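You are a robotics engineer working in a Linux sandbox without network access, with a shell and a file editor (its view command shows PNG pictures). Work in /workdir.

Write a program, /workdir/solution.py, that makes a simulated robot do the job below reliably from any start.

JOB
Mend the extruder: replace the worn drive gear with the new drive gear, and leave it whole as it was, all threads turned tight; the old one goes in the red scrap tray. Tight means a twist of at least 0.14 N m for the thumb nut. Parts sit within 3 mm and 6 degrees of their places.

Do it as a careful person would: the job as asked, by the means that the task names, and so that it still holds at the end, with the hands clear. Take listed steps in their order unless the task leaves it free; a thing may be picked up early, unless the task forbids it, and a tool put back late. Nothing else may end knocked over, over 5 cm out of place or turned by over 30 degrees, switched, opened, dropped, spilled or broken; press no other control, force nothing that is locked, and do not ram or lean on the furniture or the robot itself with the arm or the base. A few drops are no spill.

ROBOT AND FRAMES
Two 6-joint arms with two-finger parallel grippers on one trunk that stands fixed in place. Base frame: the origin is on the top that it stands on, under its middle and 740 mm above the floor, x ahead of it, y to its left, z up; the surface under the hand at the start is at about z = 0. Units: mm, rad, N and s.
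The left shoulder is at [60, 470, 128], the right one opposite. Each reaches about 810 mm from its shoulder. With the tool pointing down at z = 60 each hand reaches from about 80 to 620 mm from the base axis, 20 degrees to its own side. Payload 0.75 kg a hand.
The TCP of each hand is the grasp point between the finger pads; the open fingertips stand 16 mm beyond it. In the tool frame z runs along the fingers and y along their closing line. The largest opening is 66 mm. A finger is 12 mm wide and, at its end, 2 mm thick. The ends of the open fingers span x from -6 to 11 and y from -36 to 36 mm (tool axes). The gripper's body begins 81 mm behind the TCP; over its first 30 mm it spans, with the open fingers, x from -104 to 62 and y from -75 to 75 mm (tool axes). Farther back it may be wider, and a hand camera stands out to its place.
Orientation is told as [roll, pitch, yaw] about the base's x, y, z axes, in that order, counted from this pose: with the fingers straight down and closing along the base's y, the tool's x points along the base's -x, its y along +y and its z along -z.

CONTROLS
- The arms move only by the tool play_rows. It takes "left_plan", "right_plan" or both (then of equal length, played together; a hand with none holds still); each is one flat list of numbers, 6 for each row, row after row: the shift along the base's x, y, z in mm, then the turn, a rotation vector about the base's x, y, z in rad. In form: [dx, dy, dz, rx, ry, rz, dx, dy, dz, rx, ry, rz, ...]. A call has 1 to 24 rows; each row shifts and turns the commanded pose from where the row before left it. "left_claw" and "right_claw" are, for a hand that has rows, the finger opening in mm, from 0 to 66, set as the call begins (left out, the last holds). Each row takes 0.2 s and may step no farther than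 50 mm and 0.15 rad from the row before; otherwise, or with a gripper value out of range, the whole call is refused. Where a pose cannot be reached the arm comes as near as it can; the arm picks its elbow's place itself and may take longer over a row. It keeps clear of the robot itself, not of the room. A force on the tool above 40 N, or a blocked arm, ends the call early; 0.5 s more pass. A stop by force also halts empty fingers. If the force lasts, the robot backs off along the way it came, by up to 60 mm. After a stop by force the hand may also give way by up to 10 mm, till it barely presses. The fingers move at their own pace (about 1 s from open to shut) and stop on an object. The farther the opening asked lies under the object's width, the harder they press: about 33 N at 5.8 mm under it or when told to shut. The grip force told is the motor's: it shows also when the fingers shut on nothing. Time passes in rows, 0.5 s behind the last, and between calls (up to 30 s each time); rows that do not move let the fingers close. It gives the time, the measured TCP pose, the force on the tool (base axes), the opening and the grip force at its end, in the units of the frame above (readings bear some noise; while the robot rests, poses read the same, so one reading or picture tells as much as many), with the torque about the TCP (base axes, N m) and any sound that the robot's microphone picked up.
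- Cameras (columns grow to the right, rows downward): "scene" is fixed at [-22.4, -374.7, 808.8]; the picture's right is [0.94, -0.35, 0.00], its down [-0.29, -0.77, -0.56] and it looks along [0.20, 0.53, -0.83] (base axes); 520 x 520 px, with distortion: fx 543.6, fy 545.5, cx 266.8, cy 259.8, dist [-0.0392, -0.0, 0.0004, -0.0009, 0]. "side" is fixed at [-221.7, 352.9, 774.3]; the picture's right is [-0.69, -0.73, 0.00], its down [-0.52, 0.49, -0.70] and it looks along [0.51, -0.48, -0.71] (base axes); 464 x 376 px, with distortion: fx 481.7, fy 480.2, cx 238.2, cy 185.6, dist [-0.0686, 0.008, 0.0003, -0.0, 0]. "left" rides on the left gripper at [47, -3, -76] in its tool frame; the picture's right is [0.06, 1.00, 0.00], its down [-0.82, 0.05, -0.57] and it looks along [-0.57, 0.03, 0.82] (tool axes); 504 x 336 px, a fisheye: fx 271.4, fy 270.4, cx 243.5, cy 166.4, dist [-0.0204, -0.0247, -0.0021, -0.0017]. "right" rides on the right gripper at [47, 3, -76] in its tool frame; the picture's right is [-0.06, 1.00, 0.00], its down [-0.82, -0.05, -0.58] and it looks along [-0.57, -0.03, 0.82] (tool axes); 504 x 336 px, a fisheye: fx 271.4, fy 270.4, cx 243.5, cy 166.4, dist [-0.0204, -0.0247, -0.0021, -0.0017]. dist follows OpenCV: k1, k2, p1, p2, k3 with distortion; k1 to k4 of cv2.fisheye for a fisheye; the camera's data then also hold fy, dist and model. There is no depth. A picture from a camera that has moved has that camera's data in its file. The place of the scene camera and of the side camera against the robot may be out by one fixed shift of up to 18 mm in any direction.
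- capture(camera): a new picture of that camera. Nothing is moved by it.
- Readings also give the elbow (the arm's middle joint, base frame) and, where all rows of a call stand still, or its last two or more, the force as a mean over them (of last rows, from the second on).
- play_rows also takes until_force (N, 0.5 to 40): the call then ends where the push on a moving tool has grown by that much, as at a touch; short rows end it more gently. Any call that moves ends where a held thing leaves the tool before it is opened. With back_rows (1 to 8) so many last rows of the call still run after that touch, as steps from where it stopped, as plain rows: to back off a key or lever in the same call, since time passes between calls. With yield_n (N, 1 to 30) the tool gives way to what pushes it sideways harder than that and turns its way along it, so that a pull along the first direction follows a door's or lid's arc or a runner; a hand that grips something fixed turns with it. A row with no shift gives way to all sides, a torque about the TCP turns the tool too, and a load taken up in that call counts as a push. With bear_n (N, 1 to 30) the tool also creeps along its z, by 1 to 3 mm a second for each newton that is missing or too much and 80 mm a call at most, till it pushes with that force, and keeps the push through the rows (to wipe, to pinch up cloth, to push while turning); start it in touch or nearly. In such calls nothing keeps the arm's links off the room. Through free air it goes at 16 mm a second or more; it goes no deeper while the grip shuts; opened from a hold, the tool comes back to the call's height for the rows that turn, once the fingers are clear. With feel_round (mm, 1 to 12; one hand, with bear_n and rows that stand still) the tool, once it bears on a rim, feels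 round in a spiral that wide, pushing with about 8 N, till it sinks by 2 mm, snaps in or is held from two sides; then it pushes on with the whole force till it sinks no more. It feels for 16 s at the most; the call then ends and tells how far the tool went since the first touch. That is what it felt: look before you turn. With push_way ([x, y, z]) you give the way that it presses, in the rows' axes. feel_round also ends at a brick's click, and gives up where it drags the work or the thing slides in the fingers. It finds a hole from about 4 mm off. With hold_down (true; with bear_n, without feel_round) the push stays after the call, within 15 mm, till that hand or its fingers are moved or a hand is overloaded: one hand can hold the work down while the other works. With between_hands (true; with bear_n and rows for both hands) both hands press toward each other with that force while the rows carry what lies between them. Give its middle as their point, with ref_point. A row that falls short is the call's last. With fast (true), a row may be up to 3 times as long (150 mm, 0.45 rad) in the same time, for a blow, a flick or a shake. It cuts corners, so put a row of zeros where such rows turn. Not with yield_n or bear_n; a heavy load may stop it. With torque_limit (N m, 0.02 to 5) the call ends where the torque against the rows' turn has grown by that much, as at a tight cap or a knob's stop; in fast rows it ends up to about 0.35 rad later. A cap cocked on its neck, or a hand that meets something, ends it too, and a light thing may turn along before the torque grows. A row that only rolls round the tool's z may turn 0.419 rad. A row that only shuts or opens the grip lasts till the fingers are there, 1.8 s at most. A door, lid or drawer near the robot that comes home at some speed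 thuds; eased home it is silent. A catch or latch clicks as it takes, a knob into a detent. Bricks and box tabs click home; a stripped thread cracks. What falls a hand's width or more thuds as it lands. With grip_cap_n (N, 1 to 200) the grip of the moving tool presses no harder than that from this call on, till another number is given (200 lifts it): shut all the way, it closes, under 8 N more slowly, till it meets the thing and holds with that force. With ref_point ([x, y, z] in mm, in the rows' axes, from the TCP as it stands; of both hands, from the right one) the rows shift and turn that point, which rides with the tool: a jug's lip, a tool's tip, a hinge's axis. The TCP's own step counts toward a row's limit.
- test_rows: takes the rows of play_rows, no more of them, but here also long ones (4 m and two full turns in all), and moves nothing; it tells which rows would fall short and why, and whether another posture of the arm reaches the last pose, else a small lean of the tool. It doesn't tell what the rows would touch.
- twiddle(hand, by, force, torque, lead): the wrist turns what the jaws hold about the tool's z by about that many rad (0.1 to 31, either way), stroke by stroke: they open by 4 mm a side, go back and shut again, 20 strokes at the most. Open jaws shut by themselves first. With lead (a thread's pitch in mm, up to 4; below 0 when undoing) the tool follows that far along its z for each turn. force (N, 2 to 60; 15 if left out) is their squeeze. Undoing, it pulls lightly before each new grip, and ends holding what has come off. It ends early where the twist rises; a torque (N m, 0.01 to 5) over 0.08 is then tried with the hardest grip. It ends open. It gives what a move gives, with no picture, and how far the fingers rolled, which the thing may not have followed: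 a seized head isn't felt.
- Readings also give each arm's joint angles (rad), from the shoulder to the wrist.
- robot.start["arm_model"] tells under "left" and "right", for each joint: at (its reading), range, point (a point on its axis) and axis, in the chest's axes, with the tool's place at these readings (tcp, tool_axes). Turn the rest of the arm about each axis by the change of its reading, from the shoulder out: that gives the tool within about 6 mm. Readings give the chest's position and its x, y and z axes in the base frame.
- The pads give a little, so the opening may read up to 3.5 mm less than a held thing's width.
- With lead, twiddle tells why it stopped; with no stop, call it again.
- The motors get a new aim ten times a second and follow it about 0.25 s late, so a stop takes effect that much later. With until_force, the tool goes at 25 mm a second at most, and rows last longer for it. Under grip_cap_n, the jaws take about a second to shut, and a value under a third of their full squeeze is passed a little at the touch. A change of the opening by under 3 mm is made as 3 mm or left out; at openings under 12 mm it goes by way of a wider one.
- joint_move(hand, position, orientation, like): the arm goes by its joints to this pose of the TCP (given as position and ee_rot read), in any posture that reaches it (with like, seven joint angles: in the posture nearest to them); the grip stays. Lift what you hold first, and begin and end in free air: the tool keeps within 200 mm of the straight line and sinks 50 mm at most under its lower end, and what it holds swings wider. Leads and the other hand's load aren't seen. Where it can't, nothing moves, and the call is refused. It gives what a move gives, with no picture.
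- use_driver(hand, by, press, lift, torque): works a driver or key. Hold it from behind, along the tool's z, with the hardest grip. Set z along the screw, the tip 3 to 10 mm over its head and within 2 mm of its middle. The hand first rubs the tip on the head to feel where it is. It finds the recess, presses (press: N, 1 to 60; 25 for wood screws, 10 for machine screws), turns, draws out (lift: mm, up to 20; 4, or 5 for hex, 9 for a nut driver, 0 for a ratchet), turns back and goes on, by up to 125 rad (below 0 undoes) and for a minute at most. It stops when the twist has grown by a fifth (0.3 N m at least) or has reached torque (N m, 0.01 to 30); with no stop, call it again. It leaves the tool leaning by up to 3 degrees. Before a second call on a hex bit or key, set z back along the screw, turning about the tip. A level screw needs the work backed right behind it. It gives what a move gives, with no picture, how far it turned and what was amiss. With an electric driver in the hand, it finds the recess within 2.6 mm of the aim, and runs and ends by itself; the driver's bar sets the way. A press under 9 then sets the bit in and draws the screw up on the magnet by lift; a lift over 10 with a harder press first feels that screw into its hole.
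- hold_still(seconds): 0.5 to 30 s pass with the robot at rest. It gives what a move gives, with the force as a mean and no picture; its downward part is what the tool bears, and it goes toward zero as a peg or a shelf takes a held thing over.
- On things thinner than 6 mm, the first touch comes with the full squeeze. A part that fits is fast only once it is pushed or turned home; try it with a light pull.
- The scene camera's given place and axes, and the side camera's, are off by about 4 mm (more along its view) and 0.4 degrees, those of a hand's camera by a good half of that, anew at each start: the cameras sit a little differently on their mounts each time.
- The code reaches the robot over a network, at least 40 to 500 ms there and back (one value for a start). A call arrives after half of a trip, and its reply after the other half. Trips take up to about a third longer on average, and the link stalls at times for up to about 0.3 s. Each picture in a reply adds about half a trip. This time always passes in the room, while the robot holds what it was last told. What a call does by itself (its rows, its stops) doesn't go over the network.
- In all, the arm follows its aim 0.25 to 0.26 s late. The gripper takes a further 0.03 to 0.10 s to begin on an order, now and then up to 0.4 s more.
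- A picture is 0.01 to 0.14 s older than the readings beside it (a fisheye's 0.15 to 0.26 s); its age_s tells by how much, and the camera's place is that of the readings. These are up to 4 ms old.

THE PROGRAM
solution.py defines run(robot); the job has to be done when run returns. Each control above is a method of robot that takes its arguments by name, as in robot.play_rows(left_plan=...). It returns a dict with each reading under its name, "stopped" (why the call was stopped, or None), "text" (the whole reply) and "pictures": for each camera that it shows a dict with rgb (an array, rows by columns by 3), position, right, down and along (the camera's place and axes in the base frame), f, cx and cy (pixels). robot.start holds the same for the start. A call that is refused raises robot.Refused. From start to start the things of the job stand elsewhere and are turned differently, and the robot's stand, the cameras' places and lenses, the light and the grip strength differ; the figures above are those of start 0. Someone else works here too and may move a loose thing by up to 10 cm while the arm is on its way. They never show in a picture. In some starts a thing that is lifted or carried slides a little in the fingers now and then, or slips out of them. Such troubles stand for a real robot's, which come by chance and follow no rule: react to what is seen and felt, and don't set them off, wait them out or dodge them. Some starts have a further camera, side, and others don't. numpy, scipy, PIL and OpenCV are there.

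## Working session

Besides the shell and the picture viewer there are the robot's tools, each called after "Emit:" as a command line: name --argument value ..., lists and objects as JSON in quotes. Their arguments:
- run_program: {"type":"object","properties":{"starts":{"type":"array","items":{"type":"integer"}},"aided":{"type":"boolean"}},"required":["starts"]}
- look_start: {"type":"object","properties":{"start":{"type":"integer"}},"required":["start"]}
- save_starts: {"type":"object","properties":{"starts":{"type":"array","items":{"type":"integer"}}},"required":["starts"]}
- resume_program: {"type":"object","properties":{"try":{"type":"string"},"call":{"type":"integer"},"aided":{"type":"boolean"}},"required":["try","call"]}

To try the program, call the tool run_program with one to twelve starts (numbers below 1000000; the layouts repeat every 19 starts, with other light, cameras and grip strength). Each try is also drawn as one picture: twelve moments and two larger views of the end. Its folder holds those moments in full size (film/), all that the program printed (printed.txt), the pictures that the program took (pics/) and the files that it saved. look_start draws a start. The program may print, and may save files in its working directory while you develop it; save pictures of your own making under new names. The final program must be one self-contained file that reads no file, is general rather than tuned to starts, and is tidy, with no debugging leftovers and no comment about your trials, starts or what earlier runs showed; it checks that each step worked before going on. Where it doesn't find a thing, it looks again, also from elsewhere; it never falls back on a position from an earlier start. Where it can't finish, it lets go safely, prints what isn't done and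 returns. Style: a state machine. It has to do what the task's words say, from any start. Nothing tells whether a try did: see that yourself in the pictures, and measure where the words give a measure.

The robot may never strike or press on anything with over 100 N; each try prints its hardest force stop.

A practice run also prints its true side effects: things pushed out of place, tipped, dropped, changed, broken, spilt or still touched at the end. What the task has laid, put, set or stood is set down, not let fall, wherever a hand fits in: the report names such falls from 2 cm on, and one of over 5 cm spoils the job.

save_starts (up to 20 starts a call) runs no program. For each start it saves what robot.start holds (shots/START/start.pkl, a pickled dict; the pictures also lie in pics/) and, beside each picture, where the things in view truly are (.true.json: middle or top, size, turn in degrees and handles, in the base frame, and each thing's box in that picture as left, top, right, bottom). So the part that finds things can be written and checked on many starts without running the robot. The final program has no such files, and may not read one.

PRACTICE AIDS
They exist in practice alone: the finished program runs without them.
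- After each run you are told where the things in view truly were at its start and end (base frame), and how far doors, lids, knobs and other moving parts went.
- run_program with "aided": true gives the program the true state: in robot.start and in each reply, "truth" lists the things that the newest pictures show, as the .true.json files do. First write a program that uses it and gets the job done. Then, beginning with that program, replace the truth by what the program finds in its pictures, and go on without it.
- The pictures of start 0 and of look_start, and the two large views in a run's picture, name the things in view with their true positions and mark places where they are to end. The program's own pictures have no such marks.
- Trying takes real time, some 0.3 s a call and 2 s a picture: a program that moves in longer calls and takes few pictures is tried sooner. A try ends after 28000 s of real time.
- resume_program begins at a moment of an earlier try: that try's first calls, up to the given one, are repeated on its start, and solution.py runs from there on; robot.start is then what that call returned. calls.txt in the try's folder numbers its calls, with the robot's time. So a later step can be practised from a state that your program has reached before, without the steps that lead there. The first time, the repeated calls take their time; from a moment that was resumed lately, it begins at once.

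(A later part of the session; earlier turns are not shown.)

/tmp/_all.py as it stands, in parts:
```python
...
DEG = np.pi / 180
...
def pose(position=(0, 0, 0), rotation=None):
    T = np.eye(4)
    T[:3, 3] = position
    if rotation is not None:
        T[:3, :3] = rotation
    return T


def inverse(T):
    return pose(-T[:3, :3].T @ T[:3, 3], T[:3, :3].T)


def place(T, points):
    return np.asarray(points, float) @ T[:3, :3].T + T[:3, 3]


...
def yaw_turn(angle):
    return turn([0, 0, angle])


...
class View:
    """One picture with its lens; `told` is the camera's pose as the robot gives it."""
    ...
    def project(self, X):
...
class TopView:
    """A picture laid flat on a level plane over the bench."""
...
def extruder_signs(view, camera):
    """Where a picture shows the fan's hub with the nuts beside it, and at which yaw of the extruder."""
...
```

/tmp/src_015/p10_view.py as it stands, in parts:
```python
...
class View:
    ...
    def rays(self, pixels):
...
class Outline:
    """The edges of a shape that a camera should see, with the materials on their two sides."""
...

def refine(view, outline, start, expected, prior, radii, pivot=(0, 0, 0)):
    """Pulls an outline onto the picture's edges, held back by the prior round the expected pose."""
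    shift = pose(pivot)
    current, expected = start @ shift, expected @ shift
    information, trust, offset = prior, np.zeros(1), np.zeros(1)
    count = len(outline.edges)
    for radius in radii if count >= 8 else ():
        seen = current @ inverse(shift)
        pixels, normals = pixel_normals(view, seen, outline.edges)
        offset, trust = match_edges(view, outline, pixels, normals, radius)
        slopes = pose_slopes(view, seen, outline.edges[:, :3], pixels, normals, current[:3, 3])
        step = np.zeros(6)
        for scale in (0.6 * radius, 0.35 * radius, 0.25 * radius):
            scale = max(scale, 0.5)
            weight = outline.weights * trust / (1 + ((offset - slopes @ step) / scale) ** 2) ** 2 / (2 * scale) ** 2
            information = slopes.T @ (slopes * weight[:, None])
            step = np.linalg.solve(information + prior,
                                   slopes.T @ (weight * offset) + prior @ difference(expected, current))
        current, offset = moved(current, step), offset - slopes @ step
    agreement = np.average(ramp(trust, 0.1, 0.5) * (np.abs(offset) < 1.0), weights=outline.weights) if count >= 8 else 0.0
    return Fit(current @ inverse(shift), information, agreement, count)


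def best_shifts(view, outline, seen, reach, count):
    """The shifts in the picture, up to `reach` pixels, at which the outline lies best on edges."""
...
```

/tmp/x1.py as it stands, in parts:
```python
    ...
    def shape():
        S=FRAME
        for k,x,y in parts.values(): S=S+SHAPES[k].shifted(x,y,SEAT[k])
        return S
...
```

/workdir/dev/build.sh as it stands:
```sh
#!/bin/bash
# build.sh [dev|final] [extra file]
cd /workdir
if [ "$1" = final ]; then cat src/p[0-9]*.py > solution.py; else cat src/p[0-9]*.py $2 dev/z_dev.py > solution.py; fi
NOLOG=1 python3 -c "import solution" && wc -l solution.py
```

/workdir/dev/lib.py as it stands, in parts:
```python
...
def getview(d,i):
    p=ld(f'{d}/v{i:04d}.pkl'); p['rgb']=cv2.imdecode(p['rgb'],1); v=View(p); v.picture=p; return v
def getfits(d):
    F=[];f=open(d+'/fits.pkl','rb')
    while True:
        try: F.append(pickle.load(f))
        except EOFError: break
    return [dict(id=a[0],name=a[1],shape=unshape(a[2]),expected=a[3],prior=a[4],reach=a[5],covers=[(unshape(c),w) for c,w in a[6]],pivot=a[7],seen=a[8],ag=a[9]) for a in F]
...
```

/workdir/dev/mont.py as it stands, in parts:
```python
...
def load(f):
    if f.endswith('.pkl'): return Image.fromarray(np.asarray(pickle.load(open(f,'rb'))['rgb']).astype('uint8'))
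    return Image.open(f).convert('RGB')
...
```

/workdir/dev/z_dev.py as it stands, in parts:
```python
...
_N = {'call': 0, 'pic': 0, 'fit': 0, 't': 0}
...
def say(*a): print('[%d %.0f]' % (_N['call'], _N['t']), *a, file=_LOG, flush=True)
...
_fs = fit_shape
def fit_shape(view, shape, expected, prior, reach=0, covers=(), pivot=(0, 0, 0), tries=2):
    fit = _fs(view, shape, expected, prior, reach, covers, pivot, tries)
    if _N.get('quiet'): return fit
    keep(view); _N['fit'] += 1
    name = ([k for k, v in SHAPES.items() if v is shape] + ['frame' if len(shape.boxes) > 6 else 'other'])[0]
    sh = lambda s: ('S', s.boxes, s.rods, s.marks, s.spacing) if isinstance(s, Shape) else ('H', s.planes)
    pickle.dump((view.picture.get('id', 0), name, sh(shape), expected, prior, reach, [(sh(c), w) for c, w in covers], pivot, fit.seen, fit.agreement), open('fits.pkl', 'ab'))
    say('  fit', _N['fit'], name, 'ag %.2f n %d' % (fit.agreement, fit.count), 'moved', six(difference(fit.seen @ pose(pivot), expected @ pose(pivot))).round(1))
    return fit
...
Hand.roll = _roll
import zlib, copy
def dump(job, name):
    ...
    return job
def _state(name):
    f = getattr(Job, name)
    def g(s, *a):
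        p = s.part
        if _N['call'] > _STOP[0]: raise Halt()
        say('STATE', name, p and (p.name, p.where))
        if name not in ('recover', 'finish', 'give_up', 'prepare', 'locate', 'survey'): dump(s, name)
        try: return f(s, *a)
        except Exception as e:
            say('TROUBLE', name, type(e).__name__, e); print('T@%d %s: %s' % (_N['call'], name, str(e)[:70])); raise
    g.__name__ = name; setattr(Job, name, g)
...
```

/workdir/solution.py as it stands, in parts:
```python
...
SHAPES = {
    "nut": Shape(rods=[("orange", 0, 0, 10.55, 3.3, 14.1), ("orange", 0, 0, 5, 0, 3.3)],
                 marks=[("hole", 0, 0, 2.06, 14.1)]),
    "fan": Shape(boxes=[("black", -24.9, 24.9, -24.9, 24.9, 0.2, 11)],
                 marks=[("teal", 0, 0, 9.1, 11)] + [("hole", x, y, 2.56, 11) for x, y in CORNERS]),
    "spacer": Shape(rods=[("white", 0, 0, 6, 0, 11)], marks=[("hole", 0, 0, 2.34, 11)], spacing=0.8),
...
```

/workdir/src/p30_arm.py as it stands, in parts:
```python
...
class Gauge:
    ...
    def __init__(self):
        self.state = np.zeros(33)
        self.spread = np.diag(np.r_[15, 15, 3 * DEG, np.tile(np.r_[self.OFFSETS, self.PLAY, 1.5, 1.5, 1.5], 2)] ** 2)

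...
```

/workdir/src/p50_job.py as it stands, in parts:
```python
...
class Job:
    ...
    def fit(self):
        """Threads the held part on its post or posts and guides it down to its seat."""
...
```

Emit:
run_program --starts '[0,2,3,8,9,10,13,14,15,16,17,18]' --aided true

```text
start 0: the program ran to its end; ended at 85 s after 56 calls; force stops 0; side effects: none; picture: runs/019_start0/film.png
truly, at the start (base frame, mm): new drive gear middle [245.0, 106.0, 9.0], turned -60.0 degrees; heat sink middle [155.0, -20.0, 58.0], turned -90.0 degrees; spacer middle [175.0, -40.0, 69.0], turned -90.0 degrees; spacer middle [135.0, 0.0, 69.0], turned -90.0 degrees; cooling fan middle [155.0, -20.0, 80.0], turned -90.0 degrees; thumb nut middle [175.0, -40.0, 93.0], turned -90.0 degrees; thumb nut middle [135.0, 0.0, 93.0], turned -90.0 degrees; red scrap tray top [246.0, -87.0, 4.0], turned -38.0 degrees; extruder leaflet middle [452.0, 64.0, 133.0], turned -84.0 degrees; scrap tray middle [246.0, -87.0, 14.0], turned -38.0 degrees; oil can middle [550.0, -320.0, 93.0], turned -70.0 degrees
truly, at the end (base frame, mm): new drive gear middle [245.0, 106.0, 9.0], turned -60.0 degrees; heat sink middle [155.0, -20.0, 58.0], turned -90.0 degrees; spacer middle [175.0, -40.0, 69.0], turned -90.0 degrees; spacer middle [135.0, 0.0, 69.0], turned -90.0 degrees; cooling fan middle [155.0, -20.0, 80.0], turned -90.0 degrees; thumb nut middle [175.0, -40.0, 93.0], turned -90.0 degrees; thumb nut middle [135.0, 0.0, 93.0], turned -90.0 degrees; red scrap tray top [246.0, -87.0, 4.0], turned -38.0 degrees; scrap tray middle [246.0, -87.0, 14.0], turned -38.0 degrees; oil can middle [550.0, -320.0, 93.0], turned -70.0 degrees; extruder leaflet middle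 [452.0, 64.0, 133.0], turned -84.0 degrees
CRASH File "solution.py", line 1174, in run | except (Trouble, self.robot.Refused) as trouble: | AttributeError: 'NoneType' object has no attribute 'Refused'

start 2: the program ran to its end; ended at 80 s after 57 calls; force stops 0; side effects: none; picture: runs/019_start2/film.png
truly, at the start (base frame, mm): new drive gear middle [98.0, -105.0, 9.0], turned -117.0 degrees; heat sink middle [255.0, -20.0, 58.0], turned -90.0 degrees; spacer middle [275.0, -40.0, 69.0], turned -90.0 degrees; spacer middle [235.0, 0.0, 69.0], turned -90.0 degrees; cooling fan middle [255.0, -20.0, 80.0], turned -90.0 degrees; thumb nut middle [275.0, -40.0, 93.0], turned -90.0 degrees; thumb nut middle [235.0, 0.0, 93.0], turned -90.0 degrees; red scrap tray top [368.0, -98.0, 4.0], turned -103.0 degrees; extruder leaflet middle [543.0, 37.0, 133.0], turned -87.0 degrees; scrap tray middle [368.0, -98.0, 14.0], turned -103.0 degrees; oil can middle [650.0, -320.0, 93.0], turned -70.0 degrees
truly, at the end (base frame, mm): new drive gear middle [98.0, -105.0, 9.0], turned -117.0 degrees; heat sink middle [255.0, -20.0, 58.0], turned -90.0 degrees; spacer middle [275.0, -40.0, 69.0], turned -90.0 degrees; spacer middle [235.0, 0.0, 69.0], turned -90.0 degrees; cooling fan middle [255.0, -20.0, 80.0], turned -90.0 degrees; thumb nut middle [275.0, -40.0, 93.0], turned -90.0 degrees; thumb nut middle [235.0, 0.0, 93.0], turned -90.0 degrees; worn drive gear middle [255.0, -20.0, 40.0], turned -90.0 degrees; red scrap tray top [368.0, -98.0, 4.0], turned -103.0 degrees; scrap tray middle [368.0, -98.0, 14.0], turned -103.0 degrees
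CRASH File "solution.py", line 1174, in run | except (Trouble, self.robot.Refused) as trouble: | AttributeError: 'NoneType' object has no attribute 'Refused'

start 3: the program ran to its end; ended at 67 s after 57 calls; force stops 0; side effects: none; picture: runs/019_start3/film.png
truly, at the start (base frame, mm): new drive gear middle [304.0, 50.0, 9.0], turned 67.0 degrees; heat sink middle [155.0, 80.0, 58.0], turned -90.0 degrees; spacer middle [175.0, 60.0, 69.0], turned -90.0 degrees; cooling fan middle [155.0, 80.0, 80.0], turned -90.0 degrees; thumb nut middle [175.0, 60.0, 93.0], turned -90.0 degrees; thumb nut middle [135.0, 100.0, 93.0], turned -90.0 degrees; red scrap tray top [161.0, -61.0, 4.0], turned 30.0 degrees; extruder leaflet middle [473.0, 110.0, 133.0], turned -82.0 degrees; spider abdomen middle [174.0, -694.0, 54.0], turned 0.0 degrees; long spider leg middle [182.0, -764.0, 43.0], turned 0.0 degrees; pen pot middle [550.0, -674.0, 49.0], turned -90.0 degrees; oil can middle [550.0, -220.0, 93.0], turned -70.0 degrees
truly, at the end (base frame, mm): new drive gear middle [304.0, 50.0, 9.0], turned 67.0 degrees; heat sink middle [155.0, 80.0, 58.0], turned -90.0 degrees; spacer middle [175.0, 60.0, 69.0], turned -90.0 degrees; spacer middle [135.0, 100.0, 69.0], turned -90.0 degrees; cooling fan middle [155.0, 80.0, 80.0], turned -90.0 degrees; thumb nut middle [175.0, 60.0, 93.0], turned -90.0 degrees; thumb nut middle [135.0, 100.0, 93.0], turned -90.0 degrees; red scrap tray top [161.0, -61.0, 4.0], turned 30.0 degrees; scrap tray middle [161.0, -61.0, 14.0], turned 30.0 degrees; extruder leaflet middle [473.0, 110.0, 133.0], turned -82.0 degrees; spider abdomen middle [174.0, -694.0, 54.0], turned 0.0 degrees; oil can middle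 [550.0, -220.0, 93.0], turned -70.0 degrees
CRASH File "solution.py", line 1174, in run | except (Trouble, self.robot.Refused) as trouble: | AttributeError: 'NoneType' object has no attribute 'Refused'

start 8: the program ran to its end; ended at 73 s after 56 calls; force stops 0; side effects: none; picture: runs/019_start8/film.png
truly, at the start (base frame, mm): new drive gear middle [86.0, 7.0, 9.0], turned 165.0 degrees; heat sink middle [155.0, 30.0, 58.0], turned -90.0 degrees; spacer middle [175.0, 10.0, 69.0], turned -90.0 degrees; spacer middle [135.0, 50.0, 69.0], turned -90.0 degrees; cooling fan middle [155.0, 30.0, 80.0], turned -90.0 degrees; thumb nut middle [175.0, 10.0, 93.0], turned -90.0 degrees; thumb nut middle [135.0, 50.0, 93.0], turned -90.0 degrees; red scrap tray top [199.0, -203.0, 4.0], turned -94.0 degrees; extruder leaflet middle [412.0, 94.0, 133.0], turned -92.0 degrees; scrap tray middle [199.0, -203.0, 14.0], turned -94.0 degrees; oil can middle [550.0, -270.0, 93.0], turned -70.0 degrees
truly, at the end (base frame, mm): new drive gear middle [86.0, 7.0, 9.0], turned 165.0 degrees; heat sink middle [155.0, 30.0, 58.0], turned -90.0 degrees; spacer middle [175.0, 10.0, 69.0], turned -90.0 degrees; spacer middle [135.0, 50.0, 69.0], turned -90.0 degrees; cooling fan middle [155.0, 30.0, 80.0], turned -90.0 degrees; thumb nut middle [175.0, 10.0, 93.0], turned -90.0 degrees; thumb nut middle [135.0, 50.0, 93.0], turned -90.0 degrees; worn drive gear middle [155.0, 30.0, 40.0], turned -90.0 degrees; red scrap tray top [199.0, -203.0, 4.0], turned -94.0 degrees; scrap tray middle [199.0, -203.0, 14.0], turned -94.0 degrees; extruder leaflet middle [412.0, 94.0, 133.0], turned -92.0 degrees; oil can middle [550.0, -270.0, 93.0],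 turned -70.0 degrees
CRASH File "solution.py", line 1174, in run | except (Trouble, self.robot.Refused) as trouble: | AttributeError: 'NoneType' object has no attribute 'Refused'

start 9: the program ran to its end; ended at 68 s after 56 calls; force stops 0; side effects: none; picture: runs/019_start9/film.png
truly, at the start (base frame, mm): new drive gear middle [323.0, -27.0, 9.0], turned -42.0 degrees; heat sink middle [255.0, -70.0, 58.0], turned -90.0 degrees; spacer middle [275.0, -90.0, 69.0], turned -90.0 degrees; cooling fan middle [255.0, -70.0, 80.0], turned -90.0 degrees; thumb nut middle [275.0, -90.0, 93.0], turned -90.0 degrees; thumb nut middle [235.0, -50.0, 93.0], turned -90.0 degrees; red scrap tray top [136.0, -236.0, 4.0], turned -110.0 degrees; scrap tray middle [136.0, -236.0, 14.0], turned -110.0 degrees; extruder leaflet middle [496.0, 20.0, 133.0], turned -84.0 degrees
truly, at the end (base frame, mm): new drive gear middle [323.0, -27.0, 9.0], turned -42.0 degrees; heat sink middle [255.0, -70.0, 58.0], turned -90.0 degrees; spacer middle [275.0, -90.0, 69.0], turned -90.0 degrees; spacer middle [235.0, -50.0, 69.0], turned -90.0 degrees; cooling fan middle [255.0, -70.0, 80.0], turned -90.0 degrees; thumb nut middle [275.0, -90.0, 93.0], turned -90.0 degrees; thumb nut middle [235.0, -50.0, 93.0], turned -90.0 degrees; worn drive gear middle [255.0, -70.0, 40.0], turned -90.0 degrees; red scrap tray top [136.0, -236.0, 4.0], turned -110.0 degrees; scrap tray middle [136.0, -236.0, 14.0], turned -110.0 degrees; extruder leaflet middle [496.0, 20.0, 133.0], turned -84.0 degrees
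CRASH File "solution.py", line 1174, in run | except (Trouble, self.robot.Refused) as trouble: | AttributeError: 'NoneType' object has no attribute 'Refused'

start 10: the program ran to its end; ended at 89 s after 58 calls; force stops 0; side effects: none; picture: runs/019_start10/film.png
truly, at the start (base frame, mm): new drive gear middle [230.0, 148.0, 7.0], turned -119.0 degrees; heat sink middle [255.0, 80.0, 58.0], turned -90.0 degrees; spacer middle [275.0, 60.0, 69.0], turned -90.0 degrees; spacer middle [235.0, 100.0, 69.0], turned -90.0 degrees; cooling fan middle [255.0, 80.0, 80.0], turned -90.0 degrees; thumb nut middle [275.0, 60.0, 93.0], turned -90.0 degrees; thumb nut middle [235.0, 100.0, 93.0], turned -90.0 degrees; red scrap tray top [161.0, -100.0, 4.0], turned -96.0 degrees; scrap tray middle [161.0, -100.0, 14.0], turned -96.0 degrees; extruder leaflet middle [584.0, 113.0, 133.0], turned -82.0 degrees; oil can middle [650.0, -220.0, 93.0], turned -70.0 degrees
truly, at the end (base frame, mm): new drive gear middle [230.0, 148.0, 7.0], turned -119.0 degrees; heat sink middle [255.0, 80.0, 58.0], turned -90.0 degrees; spacer middle [275.0, 60.0, 69.0], turned -90.0 degrees; spacer middle [235.0, 100.0, 69.0], turned -90.0 degrees; cooling fan middle [255.0, 80.0, 80.0], turned -90.0 degrees; thumb nut middle [275.0, 60.0, 93.0], turned -90.0 degrees; thumb nut middle [235.0, 100.0, 93.0], turned -90.0 degrees; red scrap tray top [161.0, -100.0, 4.0], turned -96.0 degrees; scrap tray middle [161.0, -100.0, 14.0], turned -96.0 degrees; spider abdomen middle [273.0, -694.0, 54.0], turned 0.0 degrees; extruder leaflet middle [584.0, 113.0, 133.0], turned -82.0 degrees
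CRASH File "solution.py", line 1174, in run | except (Trouble, self.robot.Refused) as trouble: | AttributeError: 'NoneType' object has no attribute 'Refused'

start 13: the program ran to its end; ended at 435 s after 271 calls; force stops 0; side effects: none; picture: runs/019_start13/film.png
truly, at the start (base frame, mm): new drive gear middle [199.0, -121.0, 9.0], turned -27.0 degrees; heat sink middle [155.0, -20.0, 58.0], turned -90.0 degrees; spacer middle [175.0, -40.0, 69.0], turned -90.0 degrees; spacer middle [135.0, 0.0, 69.0], turned -90.0 degrees; cooling fan middle [155.0, -20.0, 80.0], turned -90.0 degrees; thumb nut middle [175.0, -40.0, 93.0], turned -90.0 degrees; thumb nut middle [135.0, 0.0, 93.0], turned -90.0 degrees; red scrap tray top [135.0, -243.0, 4.0], turned -70.0 degrees; oil can middle [550.0, -320.0, 93.0], turned -70.0 degrees; scrap tray middle [135.0, -243.0, 14.0], turned -70.0 degrees; extruder leaflet middle [430.0, 69.0, 133.0], turned -98.0 degrees
truly, at the end (base frame, mm): new drive gear middle [199.0, -121.0, 9.0], turned -27.0 degrees; heat sink middle [155.0, -20.0, 58.0], turned -90.0 degrees; spacer middle [175.0, -40.0, 69.0], turned -90.0 degrees; spacer middle [135.0, 0.0, 69.0], turned -90.0 degrees; cooling fan middle [155.0, -20.0, 80.0], turned -90.0 degrees; thumb nut middle [175.0, -40.0, 93.0], turned -90.0 degrees; thumb nut middle [135.0, 0.0, 93.0], turned -90.0 degrees; worn drive gear middle [155.0, -20.0, 40.0], turned -90.0 degrees; red scrap tray top [135.0, -243.0, 4.0], turned -70.0 degrees; scrap tray middle [135.0, -243.0, 14.0], turned -70.0 degrees; extruder leaflet middle [430.0, 69.0, 133.0], turned -98.0 degrees; oil can middle [550.0, -320.0, 93.0], turned -70.0 degrees
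T@49 locate: the extruder is not to be seen
T@98 locate: the extruder is not to be seen
T@153 locate: the extruder is not to be seen
T@202 locate: the extruder is not to be seen
CRASH File "solution.py", line 1174, in run | except (Trouble, self.robot.Refused) as trouble: | AttributeError: 'NoneType' object has no attribute 'Refused'

start 14: the program ran to its end; ended at 76 s after 58 calls; force stops 0; side effects: none; picture: runs/019_start14/film.png
truly, at the start (base frame, mm): new drive gear middle [124.0, 147.0, 9.0], turned -146.0 degrees; heat sink middle [255.0, 80.0, 58.0], turned -90.0 degrees; spacer middle [275.0, 60.0, 69.0], turned -90.0 degrees; spacer middle [235.0, 100.0, 69.0], turned -90.0 degrees; cooling fan middle [255.0, 80.0, 80.0], turned -90.0 degrees; thumb nut middle [275.0, 60.0, 93.0], turned -90.0 degrees; thumb nut middle [235.0, 100.0, 93.0], turned -90.0 degrees; red scrap tray top [316.0, -153.0, 4.0], turned -107.0 degrees; extruder leaflet middle [458.0, 172.0, 133.0], turned -97.0 degrees; scrap tray middle [316.0, -153.0, 14.0], turned -107.0 degrees
truly, at the end (base frame, mm): new drive gear middle [124.0, 147.0, 9.0], turned -146.0 degrees; heat sink middle [255.0, 80.0, 58.0], turned -90.0 degrees; spacer middle [275.0, 60.0, 69.0], turned -90.0 degrees; spacer middle [235.0, 100.0, 69.0], turned -90.0 degrees; cooling fan middle [255.0, 80.0, 80.0], turned -90.0 degrees; thumb nut middle [275.0, 60.0, 93.0], turned -90.0 degrees; thumb nut middle [235.0, 100.0, 93.0], turned -90.0 degrees; red scrap tray top [316.0, -153.0, 4.0], turned -107.0 degrees; scrap tray middle [316.0, -153.0, 14.0], turned -107.0 degrees; extruder leaflet middle [458.0, 172.0, 133.0], turned -97.0 degrees; spider abdomen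 middle [274.0, -694.0, 54.0], turned 0.0 degrees
CRASH File "solution.py", line 1174, in run | except (Trouble, self.robot.Refused) as trouble: | AttributeError: 'NoneType' object has no attribute 'Refused'

start 15: the program ran to its end; ended at 78 s after 57 calls; force stops 0; side effects: none; picture: runs/019_start15/film.png
truly, at the start (base frame, mm): new drive gear middle [344.0, 153.0, 9.0], turned 80.0 degrees; heat sink middle [255.0, 30.0, 58.0], turned -90.0 degrees; spacer middle [275.0, 10.0, 69.0], turned -90.0 degrees; spacer middle [235.0, 50.0, 69.0], turned -90.0 degrees; cooling fan middle [255.0, 30.0, 80.0], turned -90.0 degrees; thumb nut middle [275.0, 10.0, 93.0], turned -90.0 degrees; thumb nut middle [235.0, 50.0, 93.0], turned -90.0 degrees; red scrap tray top [342.0, -106.0, 4.0], turned -117.0 degrees; scrap tray middle [342.0, -106.0, 14.0], turned -117.0 degrees; extruder leaflet middle [560.0, 62.0, 133.0], turned -82.0 degrees; oil can middle [650.0, -270.0, 93.0], turned -70.0 degrees
truly, at the end (base frame, mm): new drive gear middle [344.0, 153.0, 9.0], turned 80.0 degrees; heat sink middle [255.0, 30.0, 58.0], turned -90.0 degrees; spacer middle [275.0, 10.0, 69.0], turned -90.0 degrees; spacer middle [235.0, 50.0, 69.0], turned -90.0 degrees; cooling fan middle [255.0, 30.0, 80.0], turned -90.0 degrees; thumb nut middle [275.0, 10.0, 93.0], turned -90.0 degrees; thumb nut middle [235.0, 50.0, 93.0], turned -90.0 degrees; worn drive gear middle [255.0, 30.0, 40.0], turned -90.0 degrees; red scrap tray top [342.0, -106.0, 4.0], turned -117.0 degrees; scrap tray middle [342.0, -106.0, 14.0], turned -117.0 degrees
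CRASH File "solution.py", line 1174, in run | except (Trouble, self.robot.Refused) as trouble: | AttributeError: 'NoneType' object has no attribute 'Refused'

start 16: the program ran to its end; ended at 71 s after 58 calls; force stops 0; side effects: none; picture: runs/019_start16/film.png
truly, at the start (base frame, mm): new drive gear middle [325.0, 180.0, 9.0], turned -139.0 degrees; heat sink middle [255.0, -20.0, 58.0], turned -90.0 degrees; spacer middle [275.0, -40.0, 69.0], turned -90.0 degrees; spacer middle [235.0, 0.0, 69.0], turned -90.0 degrees; cooling fan middle [255.0, -20.0, 80.0], turned -90.0 degrees; thumb nut middle [275.0, -40.0, 93.0], turned -90.0 degrees; thumb nut middle [235.0, 0.0, 93.0], turned -90.0 degrees; red scrap tray top [235.0, -164.0, 4.0], turned 60.0 degrees; extruder leaflet middle [491.0, 24.0, 133.0], turned -83.0 degrees; scrap tray middle [235.0, -164.0, 14.0], turned 60.0 degrees
truly, at the end (base frame, mm): new drive gear middle [325.0, 180.0, 9.0], turned -139.0 degrees; heat sink middle [255.0, -20.0, 58.0], turned -90.0 degrees; spacer middle [275.0, -40.0, 69.0], turned -90.0 degrees; spacer middle [235.0, 0.0, 69.0], turned -90.0 degrees; cooling fan middle [255.0, -20.0, 80.0], turned -90.0 degrees; thumb nut middle [275.0, -40.0, 93.0], turned -90.0 degrees; thumb nut middle [235.0, 0.0, 93.0], turned -90.0 degrees; worn drive gear middle [255.0, -20.0, 40.0], turned -90.0 degrees; red scrap tray top [235.0, -164.0, 4.0], turned 60.0 degrees; scrap tray middle [235.0, -164.0, 14.0], turned 60.0 degrees; extruder leaflet middle [491.0, 24.0, 133.0], turned -83.0 degrees
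CRASH File "solution.py", line 1174, in run | except (Trouble, self.robot.Refused) as trouble: | AttributeError: 'NoneType' object has no attribute 'Refused'

start 17: the program ran to its end; ended at 75 s after 58 calls; force stops 0; side effects: none; picture: runs/019_start17/film.png
truly, at the start (base frame, mm): new drive gear middle [152.0, 47.0, 9.0], turned 113.0 degrees; heat sink middle [255.0, 80.0, 58.0], turned -90.0 degrees; spacer middle [275.0, 60.0, 69.0], turned -90.0 degrees; spacer middle [235.0, 100.0, 69.0], turned -90.0 degrees; cooling fan middle [255.0, 80.0, 80.0], turned -90.0 degrees; thumb nut middle [275.0, 60.0, 93.0], turned -90.0 degrees; thumb nut middle [235.0, 100.0, 93.0], turned -90.0 degrees; red scrap tray top [213.0, -47.0, 4.0], turned 66.0 degrees; scrap tray middle [213.0, -47.0, 14.0], turned 66.0 degrees; extruder leaflet middle [583.0, 117.0, 133.0], turned -90.0 degrees; oil can middle [650.0, -220.0, 93.0], turned -70.0 degrees
truly, at the end (base frame, mm): new drive gear middle [152.0, 47.0, 9.0], turned 113.0 degrees; heat sink middle [255.0, 80.0, 58.0], turned -90.0 degrees; spacer middle [275.0, 60.0, 69.0], turned -90.0 degrees; spacer middle [235.0, 100.0, 69.0], turned -90.0 degrees; cooling fan middle [255.0, 80.0, 80.0], turned -90.0 degrees; thumb nut middle [275.0, 60.0, 93.0], turned -90.0 degrees; thumb nut middle [235.0, 100.0, 93.0], turned -90.0 degrees; red scrap tray top [213.0, -47.0, 4.0], turned 66.0 degrees; scrap tray middle [213.0, -47.0, 14.0], turned 66.0 degrees; spider abdomen middle [273.0, -694.0, 54.0], turned 0.0 degrees; extruder leaflet middle [583.0, 117.0, 133.0], turned -90.0 degrees
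CRASH File "solution.py", line 1174, in run | except (Trouble, self.robot.Refused) as trouble: | AttributeError: 'NoneType' object has no attribute 'Refused'

start 18: the program ran to its end; ended at 74 s after 58 calls; force stops 0; side effects: none; picture: runs/019_start18/film.png
truly, at the start (base frame, mm): new drive gear middle [230.0, 28.0, 9.0], turned -5.0 degrees; heat sink middle [155.0, 80.0, 58.0], turned -90.0 degrees; spacer middle [175.0, 60.0, 69.0], turned -90.0 degrees; spacer middle [135.0, 100.0, 69.0], turned -90.0 degrees; cooling fan middle [155.0, 80.0, 80.0], turned -90.0 degrees; thumb nut middle [175.0, 60.0, 93.0], turned -90.0 degrees; thumb nut middle [135.0, 100.0, 93.0], turned -90.0 degrees; red scrap tray top [141.0, -121.0, 4.0], turned -149.0 degrees; extruder leaflet middle [404.0, 203.0, 133.0], turned -91.0 degrees; scrap tray middle [141.0, -121.0, 14.0], turned -149.0 degrees; oil can middle [550.0, -220.0, 93.0], turned -70.0 degrees
truly, at the end (base frame, mm): new drive gear middle [230.0, 28.0, 9.0], turned -5.0 degrees; heat sink middle [155.0, 80.0, 58.0], turned -90.0 degrees; spacer middle [175.0, 60.0, 69.0], turned -90.0 degrees; spacer middle [135.0, 100.0, 69.0], turned -90.0 degrees; cooling fan middle [155.0, 80.0, 80.0], turned -90.0 degrees; thumb nut middle [175.0, 60.0, 93.0], turned -90.0 degrees; thumb nut middle [135.0, 100.0, 93.0], turned -90.0 degrees; red scrap tray top [141.0, -121.0, 4.0], turned -149.0 degrees; extruder leaflet middle [404.0, 203.0, 133.0], turned -91.0 degrees; scrap tray middle [141.0, -121.0, 14.0], turned -149.0 degrees; spider abdomen middle [173.0, -694.0, 54.0], turned 0.0 degrees; oil can middle [550.0, -220.0, 93.0], turned -70.0 degrees
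CRASH File "solution.py", line 1174, in run | except (Trouble, self.robot.Refused) as trouble: | AttributeError: 'NoneType' object has no attribute 'Refused'
```

```bash
cd /workdir; grep -n -A30 Traceback runs/019_start0/log.txt | grep -v '\^\^\|~~' | head -16; W=150 dev/lg.sh 019_start13 0 155 | grep -v move | head -50; cat dev/show.py dev/lg.sh
```

```text
37:[56 84] Traceback (most recent call last):
38-  File "solution.py", line 1173, in run
39-    state = state()
40-  File "solution.py", line 1916, in g
41-    if name not in ('recover', 'finish', 'give_up', 'prepare', 'locate', 'survey'): dump(s, name)
43-  File "solution.py", line 1898, in dump
44-    open('job_%04d_%s.z' % (_N['call'], name), 'wb').write(zlib.compress(pickle.dumps(job)))
46-_pickle.PicklingError: Can't pickle <class '<run_path>.Job'>: import of module '<run_path>' failed
47-
48-During handling of the above exception, another exception occurred:
49-
50:Traceback (most recent call last):
51-  File "solution.py", line 1951, in run
52-    else: _run(Spy(robot))
54-  File "solution.py", line 1836, in run
55-    Job(robot).run()
0 STATE prepare None
8 STATE locate None
49 TROUBLE locate Trouble the extruder is not to be seen
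49 STATE recover None
50 STATE prepare None
56 STATE locate None
98 TROUBLE locate Trouble the extruder is not to be seen
98 STATE recover None
99 STATE prepare None
105 STATE locate None
153 TROUBLE locate Trouble the extruder is not to be seen
153 STATE recover None
154 STATE prepare None
"""show.py rundir fit numbers... : overlays of logged fits"""
from lib import *
d=sys.argv[1] if '/' in sys.argv[1] else glob.glob('/workdir/runs/'+sys.argv[1]+'*')[0]
F=getfits(d); ims=[]; S=int(os.environ.get('S',460))
for a in sys.argv[2:]:
    fs=[F[int(n)-1] for n in a.split('+')]; v=getview(d,fs[0]['id'])
    im=overlay(v,[(f['shape'],f['seen'],f['covers']) for f in fs],s=4,box=(120,0,390,230) if os.environ.get('W') else None)
    if v.fisheye: im=im[::-1,::-1]
    k=S/max(im.shape[:2]); im=cv2.resize(np.ascontiguousarray(im),None,fx=k,fy=k,interpolation=cv2.INTER_AREA if k<1 else cv2.INTER_CUBIC)
    cv2.putText(im,'%s %s %.2f'%(a,fs[0]['name'],fs[0]['ag']),(3,14),0,.5,(255,255,255),1); ims.append(im)
save('/tmp/v.png',ims,int(os.environ.get('C',4)))
#!/bin/bash
# lg.sh run_start from to
awk -v a=$2 -v b=$3 '{c=substr($1,2)+0; if ($1 ~ /^\[/ && c>=a && c<=b) print}' /workdir/runs/$1/log.txt | sed -e 's/\[ */[/g' -e 's/  */ /g' -e 's/ \]/]/g' -e 's/\([0-9]\)\. /\1 /g' -e 's/\([0-9]\)\.\]/\1]/g' -e 's/ [0-9]*\] / /' -e 's/^\[//' | cut -c1-${W:-150}
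```

```bash
cd /workdir; python3 - <<'E'
s=open('dev/z_dev.py').read()
old=s[s.index("import zlib, copy"):s.index("def _state(name):")]
new='''import zlib, copy, io
class _P(pickle.Pickler):
    def persistent_id(s, o):
        if isinstance(o, type) and o.__name__ in ('Job', 'Hand', 'Gauge', 'Chain', 'Part', 'Bench', 'Shape'): return o.__name__
        if isinstance(o, Spy): return 'robot'
        for k, v in SHAPES.items():
            if o is v: return 'shape ' + k
def dump(job, name):
    b = job.bench; v = b.bare_votes, b.votes
    try:
        b.bare_votes, b.votes = [x.astype(np.float16) for x in v]
        f = io.BytesIO(); _P(f, 2).dump(job)
        open('job_%04d_%s.z' % (_N['call'], name), 'wb').write(zlib.compress(f.getvalue()))
    except Exception as e: say('dump failed', e)
    b.bare_votes, b.votes = v
def undump(data, robot):
    class _U(pickle.Unpickler):
        def persistent_load(s, n): return robot if n == 'robot' else SHAPES[n[6:]] if n.startswith('shape ') else globals()[n]
    job = _U(io.BytesIO(zlib.decompress(data))).load()
    b = job.bench; b.bare_votes, b.votes = b.bare_votes.astype(float), b.votes.astype(float)
    return job
'''
s=s.replace(old,new)
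open('dev/z_dev.py','w').write(s)
E
dev/build.sh dev; cd /tmp; cat > /tmp/t1.py <<'E'
import runpy,pickle,os
os.environ['NOLOG']='1'
g=runpy.run_path('/workdir/solution.py')
class R:
    start=pickle.load(open('/workdir/shots/13/start.pkl','rb')); Refused=KeyError
G=g['dump'].__globals__
j=g['Job'](g['Spy'](R()))
g['dump'](j,'x'); d=open('job_0000_x.z','rb').read(); print(len(d)); j2=g['undump'](d,'rob'); print(j2.robot,j2.hands[0].robot,j2.gear.shape is g['SHAPES']['gear'], j2.hands[0].gauge is j2.gauge)
E
python3 /tmp/t1.py; ls /workdir/runs/019_start13/pics | head -20; cat /workdir/dev/lib.py | head -40
```

```text
1958 solution.py
8193
rob rob True True
000_left.json
000_left.png
000_right.json
000_right.png
000_scene.json
000_scene.png
000_side.json
000_side.png
005_left.json
005_left.png
010_right.json
010_right.png
011_scene.json
011_scene.png
012_side.json
012_side.png
015_left.json
015_left.png
020_right.json
020_right.png
import sys,glob,pickle,os
sys.path.insert(0,'/workdir/dev')
from cam import zoom,save,ld,rot_of
_src=''.join(open(f).read() for f in sorted(glob.glob('/workdir/src/p[0-9]*.py')))
open('/tmp/_all.py','w').write(_src)
exec(compile(_src,'/tmp/_all.py','exec'),globals())
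np.set_printoptions(suppress=True,linewidth=200,precision=2)
def overlay(view,items,box=None,s=3,gamma=.8):
    """items: (shape,seen,covers)"""
    marks=[];allp=[]
    for it in items:
        o=Outline(view,*it) if not isinstance(it[0],Outline) else it[0]
        if len(o.edges)==0: continue
        px,n=pixel_normals(view,it[1],o.edges); off,tr=match_edges(view,o,px,n,2)
        good=(np.abs(off)<1)&(tr>.25)
        marks+=[(px[good],(0,255,0),.8),(px[~good],(255,0,255),.8)]; allp.append(px)
    if box is None:
        a=np.vstack(allp) if allp else np.array([[0,0],[view.width,view.height]]); box=(max(0,int(a[:,0].min())-15),max(0,int(a[:,1].min())-15),min(view.width,int(a[:,0].max())+15),min(view.height,int(a[:,1].max())+15))
    return zoom({'rgb':(255*(view.rgb/255)**gamma).astype('uint8')},box,s,marks)
def unshape(s):
    if s[0]=='S': return Shape(*s[1:])
    h=Hull.__new__(Hull); h.planes=s[1]; return h
def getview(d,i):
    p=ld(f'{d}/v{i:04d}.pkl'); p['rgb']=cv2.imdecode(p['rgb'],1); v=View(p); v.picture=p; return v
def getfits(d):
    F=[];f=open(d+'/fits.pkl','rb')
    while True:
        try: F.append(pickle.load(f))
        except EOFError: break
    return [dict(id=a[0],name=a[1],shape=unshape(a[2]),expected=a[3],prior=a[4],reach=a[5],covers=[(unshape(c),w) for c,w in a[6]],pivot=a[7],seen=a[8],ag=a[9]) for a in F]
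def handview(d,e):
    v=getview(d,e['id']); h=Hand.__new__(Hand); h.mount=e['mount']; h.opening=e['opening']; h.mask_fingers(v); return v,h
```

```bash
cd /workdir; python3 - <<'E'
import cv2,numpy as np
d='runs/019_start13/pics/'
ims=[cv2.imread(d+f) for f in ('011_scene.png','012_side.png','015_left.png','020_right.png')]
ims=[cv2.resize(i,(int(i.shape[1]*376/i.shape[0]),376)) for i in ims]
a=np.hstack(ims[:2]); b=np.hstack(ims[2:]); w=max(a.shape[1],b.shape[1])
cv2.imwrite('/tmp/v.png',np.vstack([np.pad(x,((0,0),(0,w-x.shape[1]),(0,0))) for x in (a,b)]))
E
```

```text
(no output)
```

View /tmp/v.png

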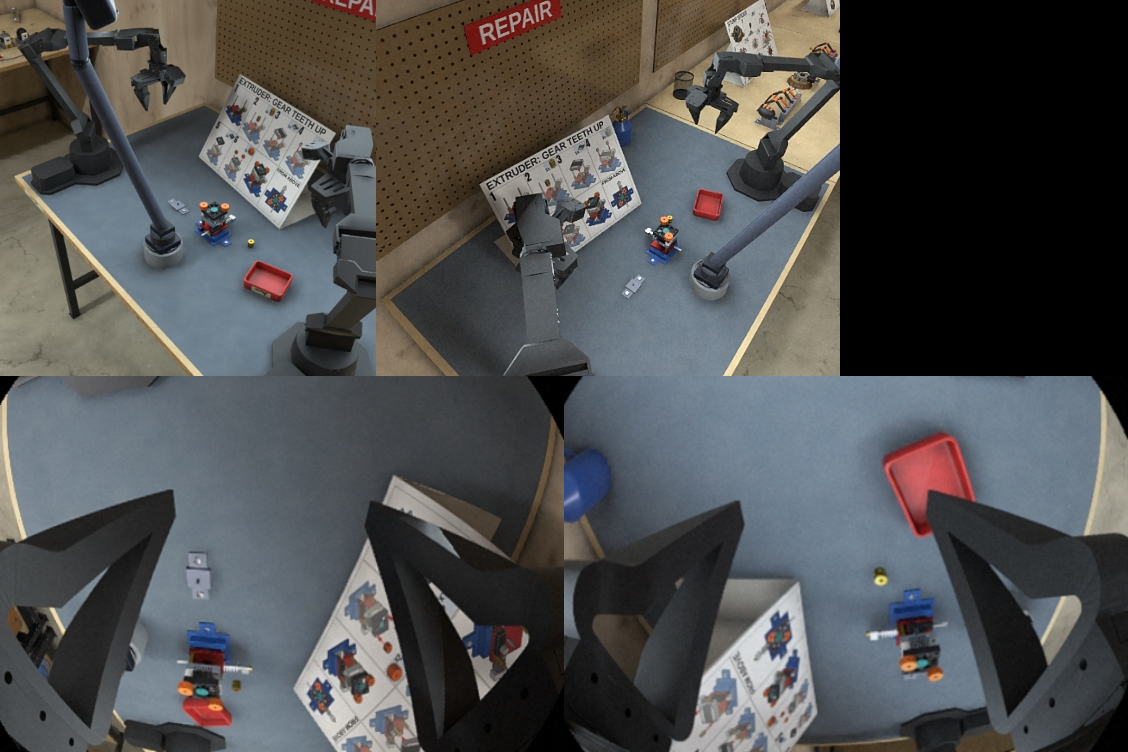

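```bash
cd /workdir; cat > /tmp/t2.py <<'E'
import sys; sys.path.insert(0,'/workdir/dev')
from lib import *
import json
def load(f):
    p=json.load(open(f+'.json')); p['rgb']=cv2.imread(f+'.png')[:,:,::-1]; return View(p)
for n in [0,2,3,8,9,10,13,14,15,16,17,18]:
    d='/workdir/runs/019_start%d/pics/'%n
    fs=sorted(glob.glob(d+'0[012]*.png')); fs=[f[:-4] for f in fs if 11<=int(os.path.basename(f)[:3])<=21 or os.path.basename(f)=='010_scene.png']
    out=[]
    for f in fs[:4]:
        v=load(f); sc,yaw=extruder_signs(v,v.told); i=np.unravel_index(sc.argmax(),sc.shape); P=TopView.GRID[i]
        px=v.project(place(inverse(v.told),[[*P,86]]))[0].astype(int)
        c=v.smooth[px[1],px[0]]; l=np.log(c+10)
        out.append('%s %.2f %s g-r %.2f g-b %.2f'%(os.path.basename(f)[4:7],sc.max(),P.astype(int),l[1]-l[0],l[1]-l[2]))
    print(n,' | '.join(out))
E
python3 /tmp/t2.py
```

```text
0 sce 0.72 [156 -28] g-r 0.55 g-b 0.02 | sid 0.40 [166 -30] g-r 0.53 g-b 0.02 | lef 0.93 [174  -8] g-r 0.78 g-b 0.02 | rig 0.82 [138   8] g-r 0.73 g-b 0.05
2 sce 0.18 [250 -38] g-r 0.48 g-b 0.00 | sid 0.15 [256 -36] g-r 0.47 g-b 0.01 | lef 0.47 [260  38] g-r 0.68 g-b 0.01 | rig 0.23 [246 -16] g-r 0.36 g-b -0.01
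3 sce 0.67 [164  90] g-r 0.55 g-b 0.06 | sid 0.58 [164  92] g-r 0.56 g-b 0.06 | lef 0.98 [160  66] g-r 0.84 g-b 0.05 | rig 0.00 [ -80 -460] g-r -0.01 g-b -0.01
8 sce 0.18 [388  44] g-r 0.50 g-b 0.08 | sid 0.70 [146  44] g-r 0.57 g-b 0.04 | lef 1.00 [120 -10] g-r 0.78 g-b 0.05 | rig 0.72 [152   4] g-r 0.67 g-b 0.05
9 sce 0.33 [258 -88] g-r 0.50 g-b 0.04 | sid 0.51 [260 -84] g-r 0.52 g-b 0.00 | lef 0.46 [270 -86] g-r 0.73 g-b 0.02 | rig 0.70 [248 -52] g-r 0.57 g-b 0.01
10 rig 0.09 [280  36] g-r 0.36 g-b -0.00 | sce 0.73 [254  68] g-r 0.56 g-b -0.04 | sid 0.40 [270  68] g-r 0.53 g-b -0.02 | lef 0.97 [268  56] g-r 0.79 g-b -0.03
13 sce 0.67 [156 -20] g-r 0.56 g-b -0.00 | sid 0.47 [166 -18] g-r 0.47 g-b -0.01 | lef 0.98 [146 -14] g-r 0.77 g-b 0.02 | rig 0.77 [136 -62] g-r 0.71 g-b -0.01
14 rig 0.02 [248  28] g-r 0.31 g-b 0.07 | sce 0.67 [236  88] g-r 0.60 g-b 0.03 | sid 0.00 [350  80] g-r 0.32 g-b 0.05 | lef 0.93 [266  68] g-r 0.68 g-b 0.05
15 rig 0.76 [250   2] g-r 0.64 g-b -0.00 | sce 0.34 [252  46] g-r 0.46 g-b 0.01 | sid 1.00 [256  42] g-r 0.92 g-b -0.00 | lef 0.97 [232 -26] g-r 0.71 g-b 0.03
16 rig 0.89 [260 -12] g-r 0.64 g-b 0.00 | sce 0.19 [462 -52] g-r 0.51 g-b -0.00 | sid 0.10 [ 424 -174] g-r 0.60 g-b -0.01 | lef 0.83 [270  12] g-r 0.71 g-b -0.02
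17 rig 0.00 [ -80 -460] g-r -0.01 g-b 0.00 | sce 0.48 [246  84] g-r 0.49 g-b 0.02 | sid 0.68 [244  86] g-r 0.65 g-b 0.02 | lef 0.88 [248 100] g-r 0.76 g-b 0.03
18 rig 0.00 [326  18] g-r 0.26 g-b 0.09 | sce 0.57 [140  74] g-r 0.54 g-b 0.00 | sid 0.00 [ -80 -460] g-r -0.10 g-b 0.22 | lef 1.00 [172  60] g-r 0.91 g-b 0.02
```

```bash
cd /workdir; W=150 dev/lg.sh 019_start13 0 60 | grep -v ' move ' | head -20; S=380 C=3 python3 dev/show.py 019_start13 1 2 3
```

```text
0 STATE prepare None
8 STATE locate None
20 fit 1 frame ag 0.35 n 1273 moved [-4.8 -10.1 -2.4 1.2 1.3 -3.6]
33 fit 2 frame ag 0.37 n 1318 moved [-4.6 -3.6 1 0.9 0.3 -2.8]
46 fit 3 frame ag 0.36 n 1315 moved [-2.7 -3.9 1.3 0.9 0.2 -3.1]
49 fit 4 frame ag 0.16 n 1664 moved [-10.9 40 11.7 -1.9 -1.2 -2.8]
49 TROUBLE locate Trouble the extruder is not to be seen
49 STATE recover None
50 STATE prepare None
56 STATE locate None
```

View /tmp/v.png

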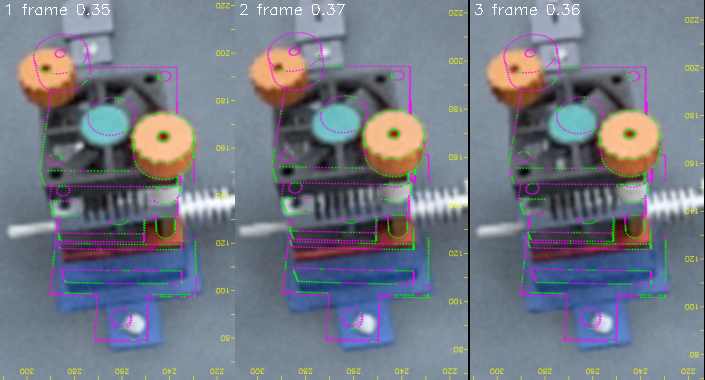

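```bash
cd /workdir; python3 - <<'E'
s=open('src/p10_view.py').read()
old=s[s.index("def fit_shape("):]
new='''def fit_shape(view, shape, expected, prior, reach=0, covers=(), pivot=(0, 0, 0)):
    """Finds a shape near its expected pose in the camera's frame, searching `reach` pixels round;
    a wide search also tries it turned a little."""
    starts, middle = [], place(expected, pivot)
    for spin in (0, -8, 8) if reach > 20 else (0,):
        start = expected @ pose(rotation=yaw_turn(spin * DEG))
        outline = Outline(view, shape, start, covers)
        shifts = best_shifts(view, outline, start, reach, 2) if reach and len(outline.edges) >= 8 else [0]
        starts += [pose(view.rays(view.project(middle) + shift)[0] * np.linalg.norm(middle) - middle) @ start
                   for shift in shifts]
    fits = []
    for start in starts:
        rough = refine(view, Outline(view, shape, start, covers) if reach else outline,
                       start, expected, prior, (6, 5, 4, 3) if reach > 8 else (4, 3), pivot)
        fits.append(refine(view, Outline(view, shape, rough.seen, covers),
                           rough.seen, expected, prior, (3, 2, 2), pivot))
    return max(fits, key=lambda fit: fit.agreement)
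'''
s=s.replace(old,new); open('src/p10_view.py','w').write(s)
s=open('src/p30_arm.py').read()
s=s.replace("np.r_[15, 15, 3 * DEG,","np.r_[15, 15, 8 * DEG,"); open('src/p30_arm.py','w').write(s)
s=open('dev/z_dev.py').read()
s=s.replace("pivot=(0, 0, 0), tries=2):\n    fit = _fs(view, shape, expected, prior, reach, covers, pivot, tries)","pivot=(0, 0, 0)):\n    fit = _fs(view, shape, expected, prior, reach, covers, pivot)"); open('dev/z_dev.py','w').write(s)
E
cat > /tmp/t3.py <<'E'
import sys,time; sys.path.insert(0,'/workdir/dev')
from lib import *
for n in [13,0,2,3,8,9]:
    d='/workdir/runs/019_start%d'%n; F=getfits(d); o=[]
    for f in [f for f in F if f['reach']>20][:3]:
        t=time.time(); r=fit_shape(getview(d,f['id']),f['shape'],f['expected'],f['prior'],f['reach'],f['covers'],f['pivot']); o.append('%.2f->%.2f (%.1fs)'%(f['ag'],r.agreement,time.time()-t))
    print(n,o)
E
python3 /tmp/t3.py; dev/build.sh dev
```

```text
13 ['0.35->0.84 (2.3s)', '0.37->0.84 (2.2s)', '0.36->0.83 (1.6s)']
0 ['0.85->0.85 (1.6s)', '0.83->0.84 (1.5s)']
2 ['0.82->0.82 (1.6s)', '0.81->0.81 (1.8s)']
3 ['0.84->0.84 (1.4s)', '0.84->0.84 (1.4s)']
8 ['0.89->0.89 (1.8s)', '0.86->0.86 (2.0s)']
9 ['0.87->0.87 (1.5s)', '0.88->0.88 (1.5s)']
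1958 solution.py
```

Emit:
run_program --starts '[13]' --aided true

```text
start 13: the program ran to its end; ended at 1752 s after 1016 calls; force stops 0; side effects: none; picture: runs/020_start13/film.png
truly, at the start (base frame, mm): new drive gear middle [199.0, -121.0, 9.0], turned -27.0 degrees; heat sink middle [155.0, -20.0, 58.0], turned -90.0 degrees; spacer middle [175.0, -40.0, 69.0], turned -90.0 degrees; spacer middle [135.0, 0.0, 69.0], turned -90.0 degrees; cooling fan middle [155.0, -20.0, 80.0], turned -90.0 degrees; thumb nut middle [175.0, -40.0, 93.0], turned -90.0 degrees; thumb nut middle [135.0, 0.0, 93.0], turned -90.0 degrees; red scrap tray top [135.0, -243.0, 4.0], turned -70.0 degrees; oil can middle [550.0, -320.0, 93.0], turned -70.0 degrees; scrap tray middle [135.0, -243.0, 14.0], turned -70.0 degrees; extruder leaflet middle [430.0, 69.0, 133.0], turned -98.0 degrees
truly, at the end (base frame, mm): new drive gear middle [155.0, -20.0, 40.0], turned 60.0 degrees; heat sink middle [155.0, -19.0, 58.0], turned -90.0 degrees; spacer middle [174.0, -40.0, 69.0], turned -87.0 degrees; spacer middle [134.0, 0.0, 69.0], turned -90.0 degrees; cooling fan middle [154.0, -19.0, 80.0], turned -90.0 degrees; thumb nut middle [175.0, -40.0, 93.0], turned 122.0 degrees; thumb nut middle [135.0, 0.0, 93.0], turned -79.0 degrees; worn drive gear middle [135.0, -241.0, 13.0], turned -176.0 degrees; red scrap tray top [135.0, -243.0, 4.0], turned -70.0 degrees; scrap tray middle [135.0, -243.0, 14.0], turned -70.0 degrees; extruder leaflet middle [430.0, 69.0, 133.0], turned -98.0 degrees; oil can middle [550.0, -320.0, 93.0], turned -70.0 degrees
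The new gear is fitted, the extruder is whole and tight, and the worn gear lies in the tray.
```

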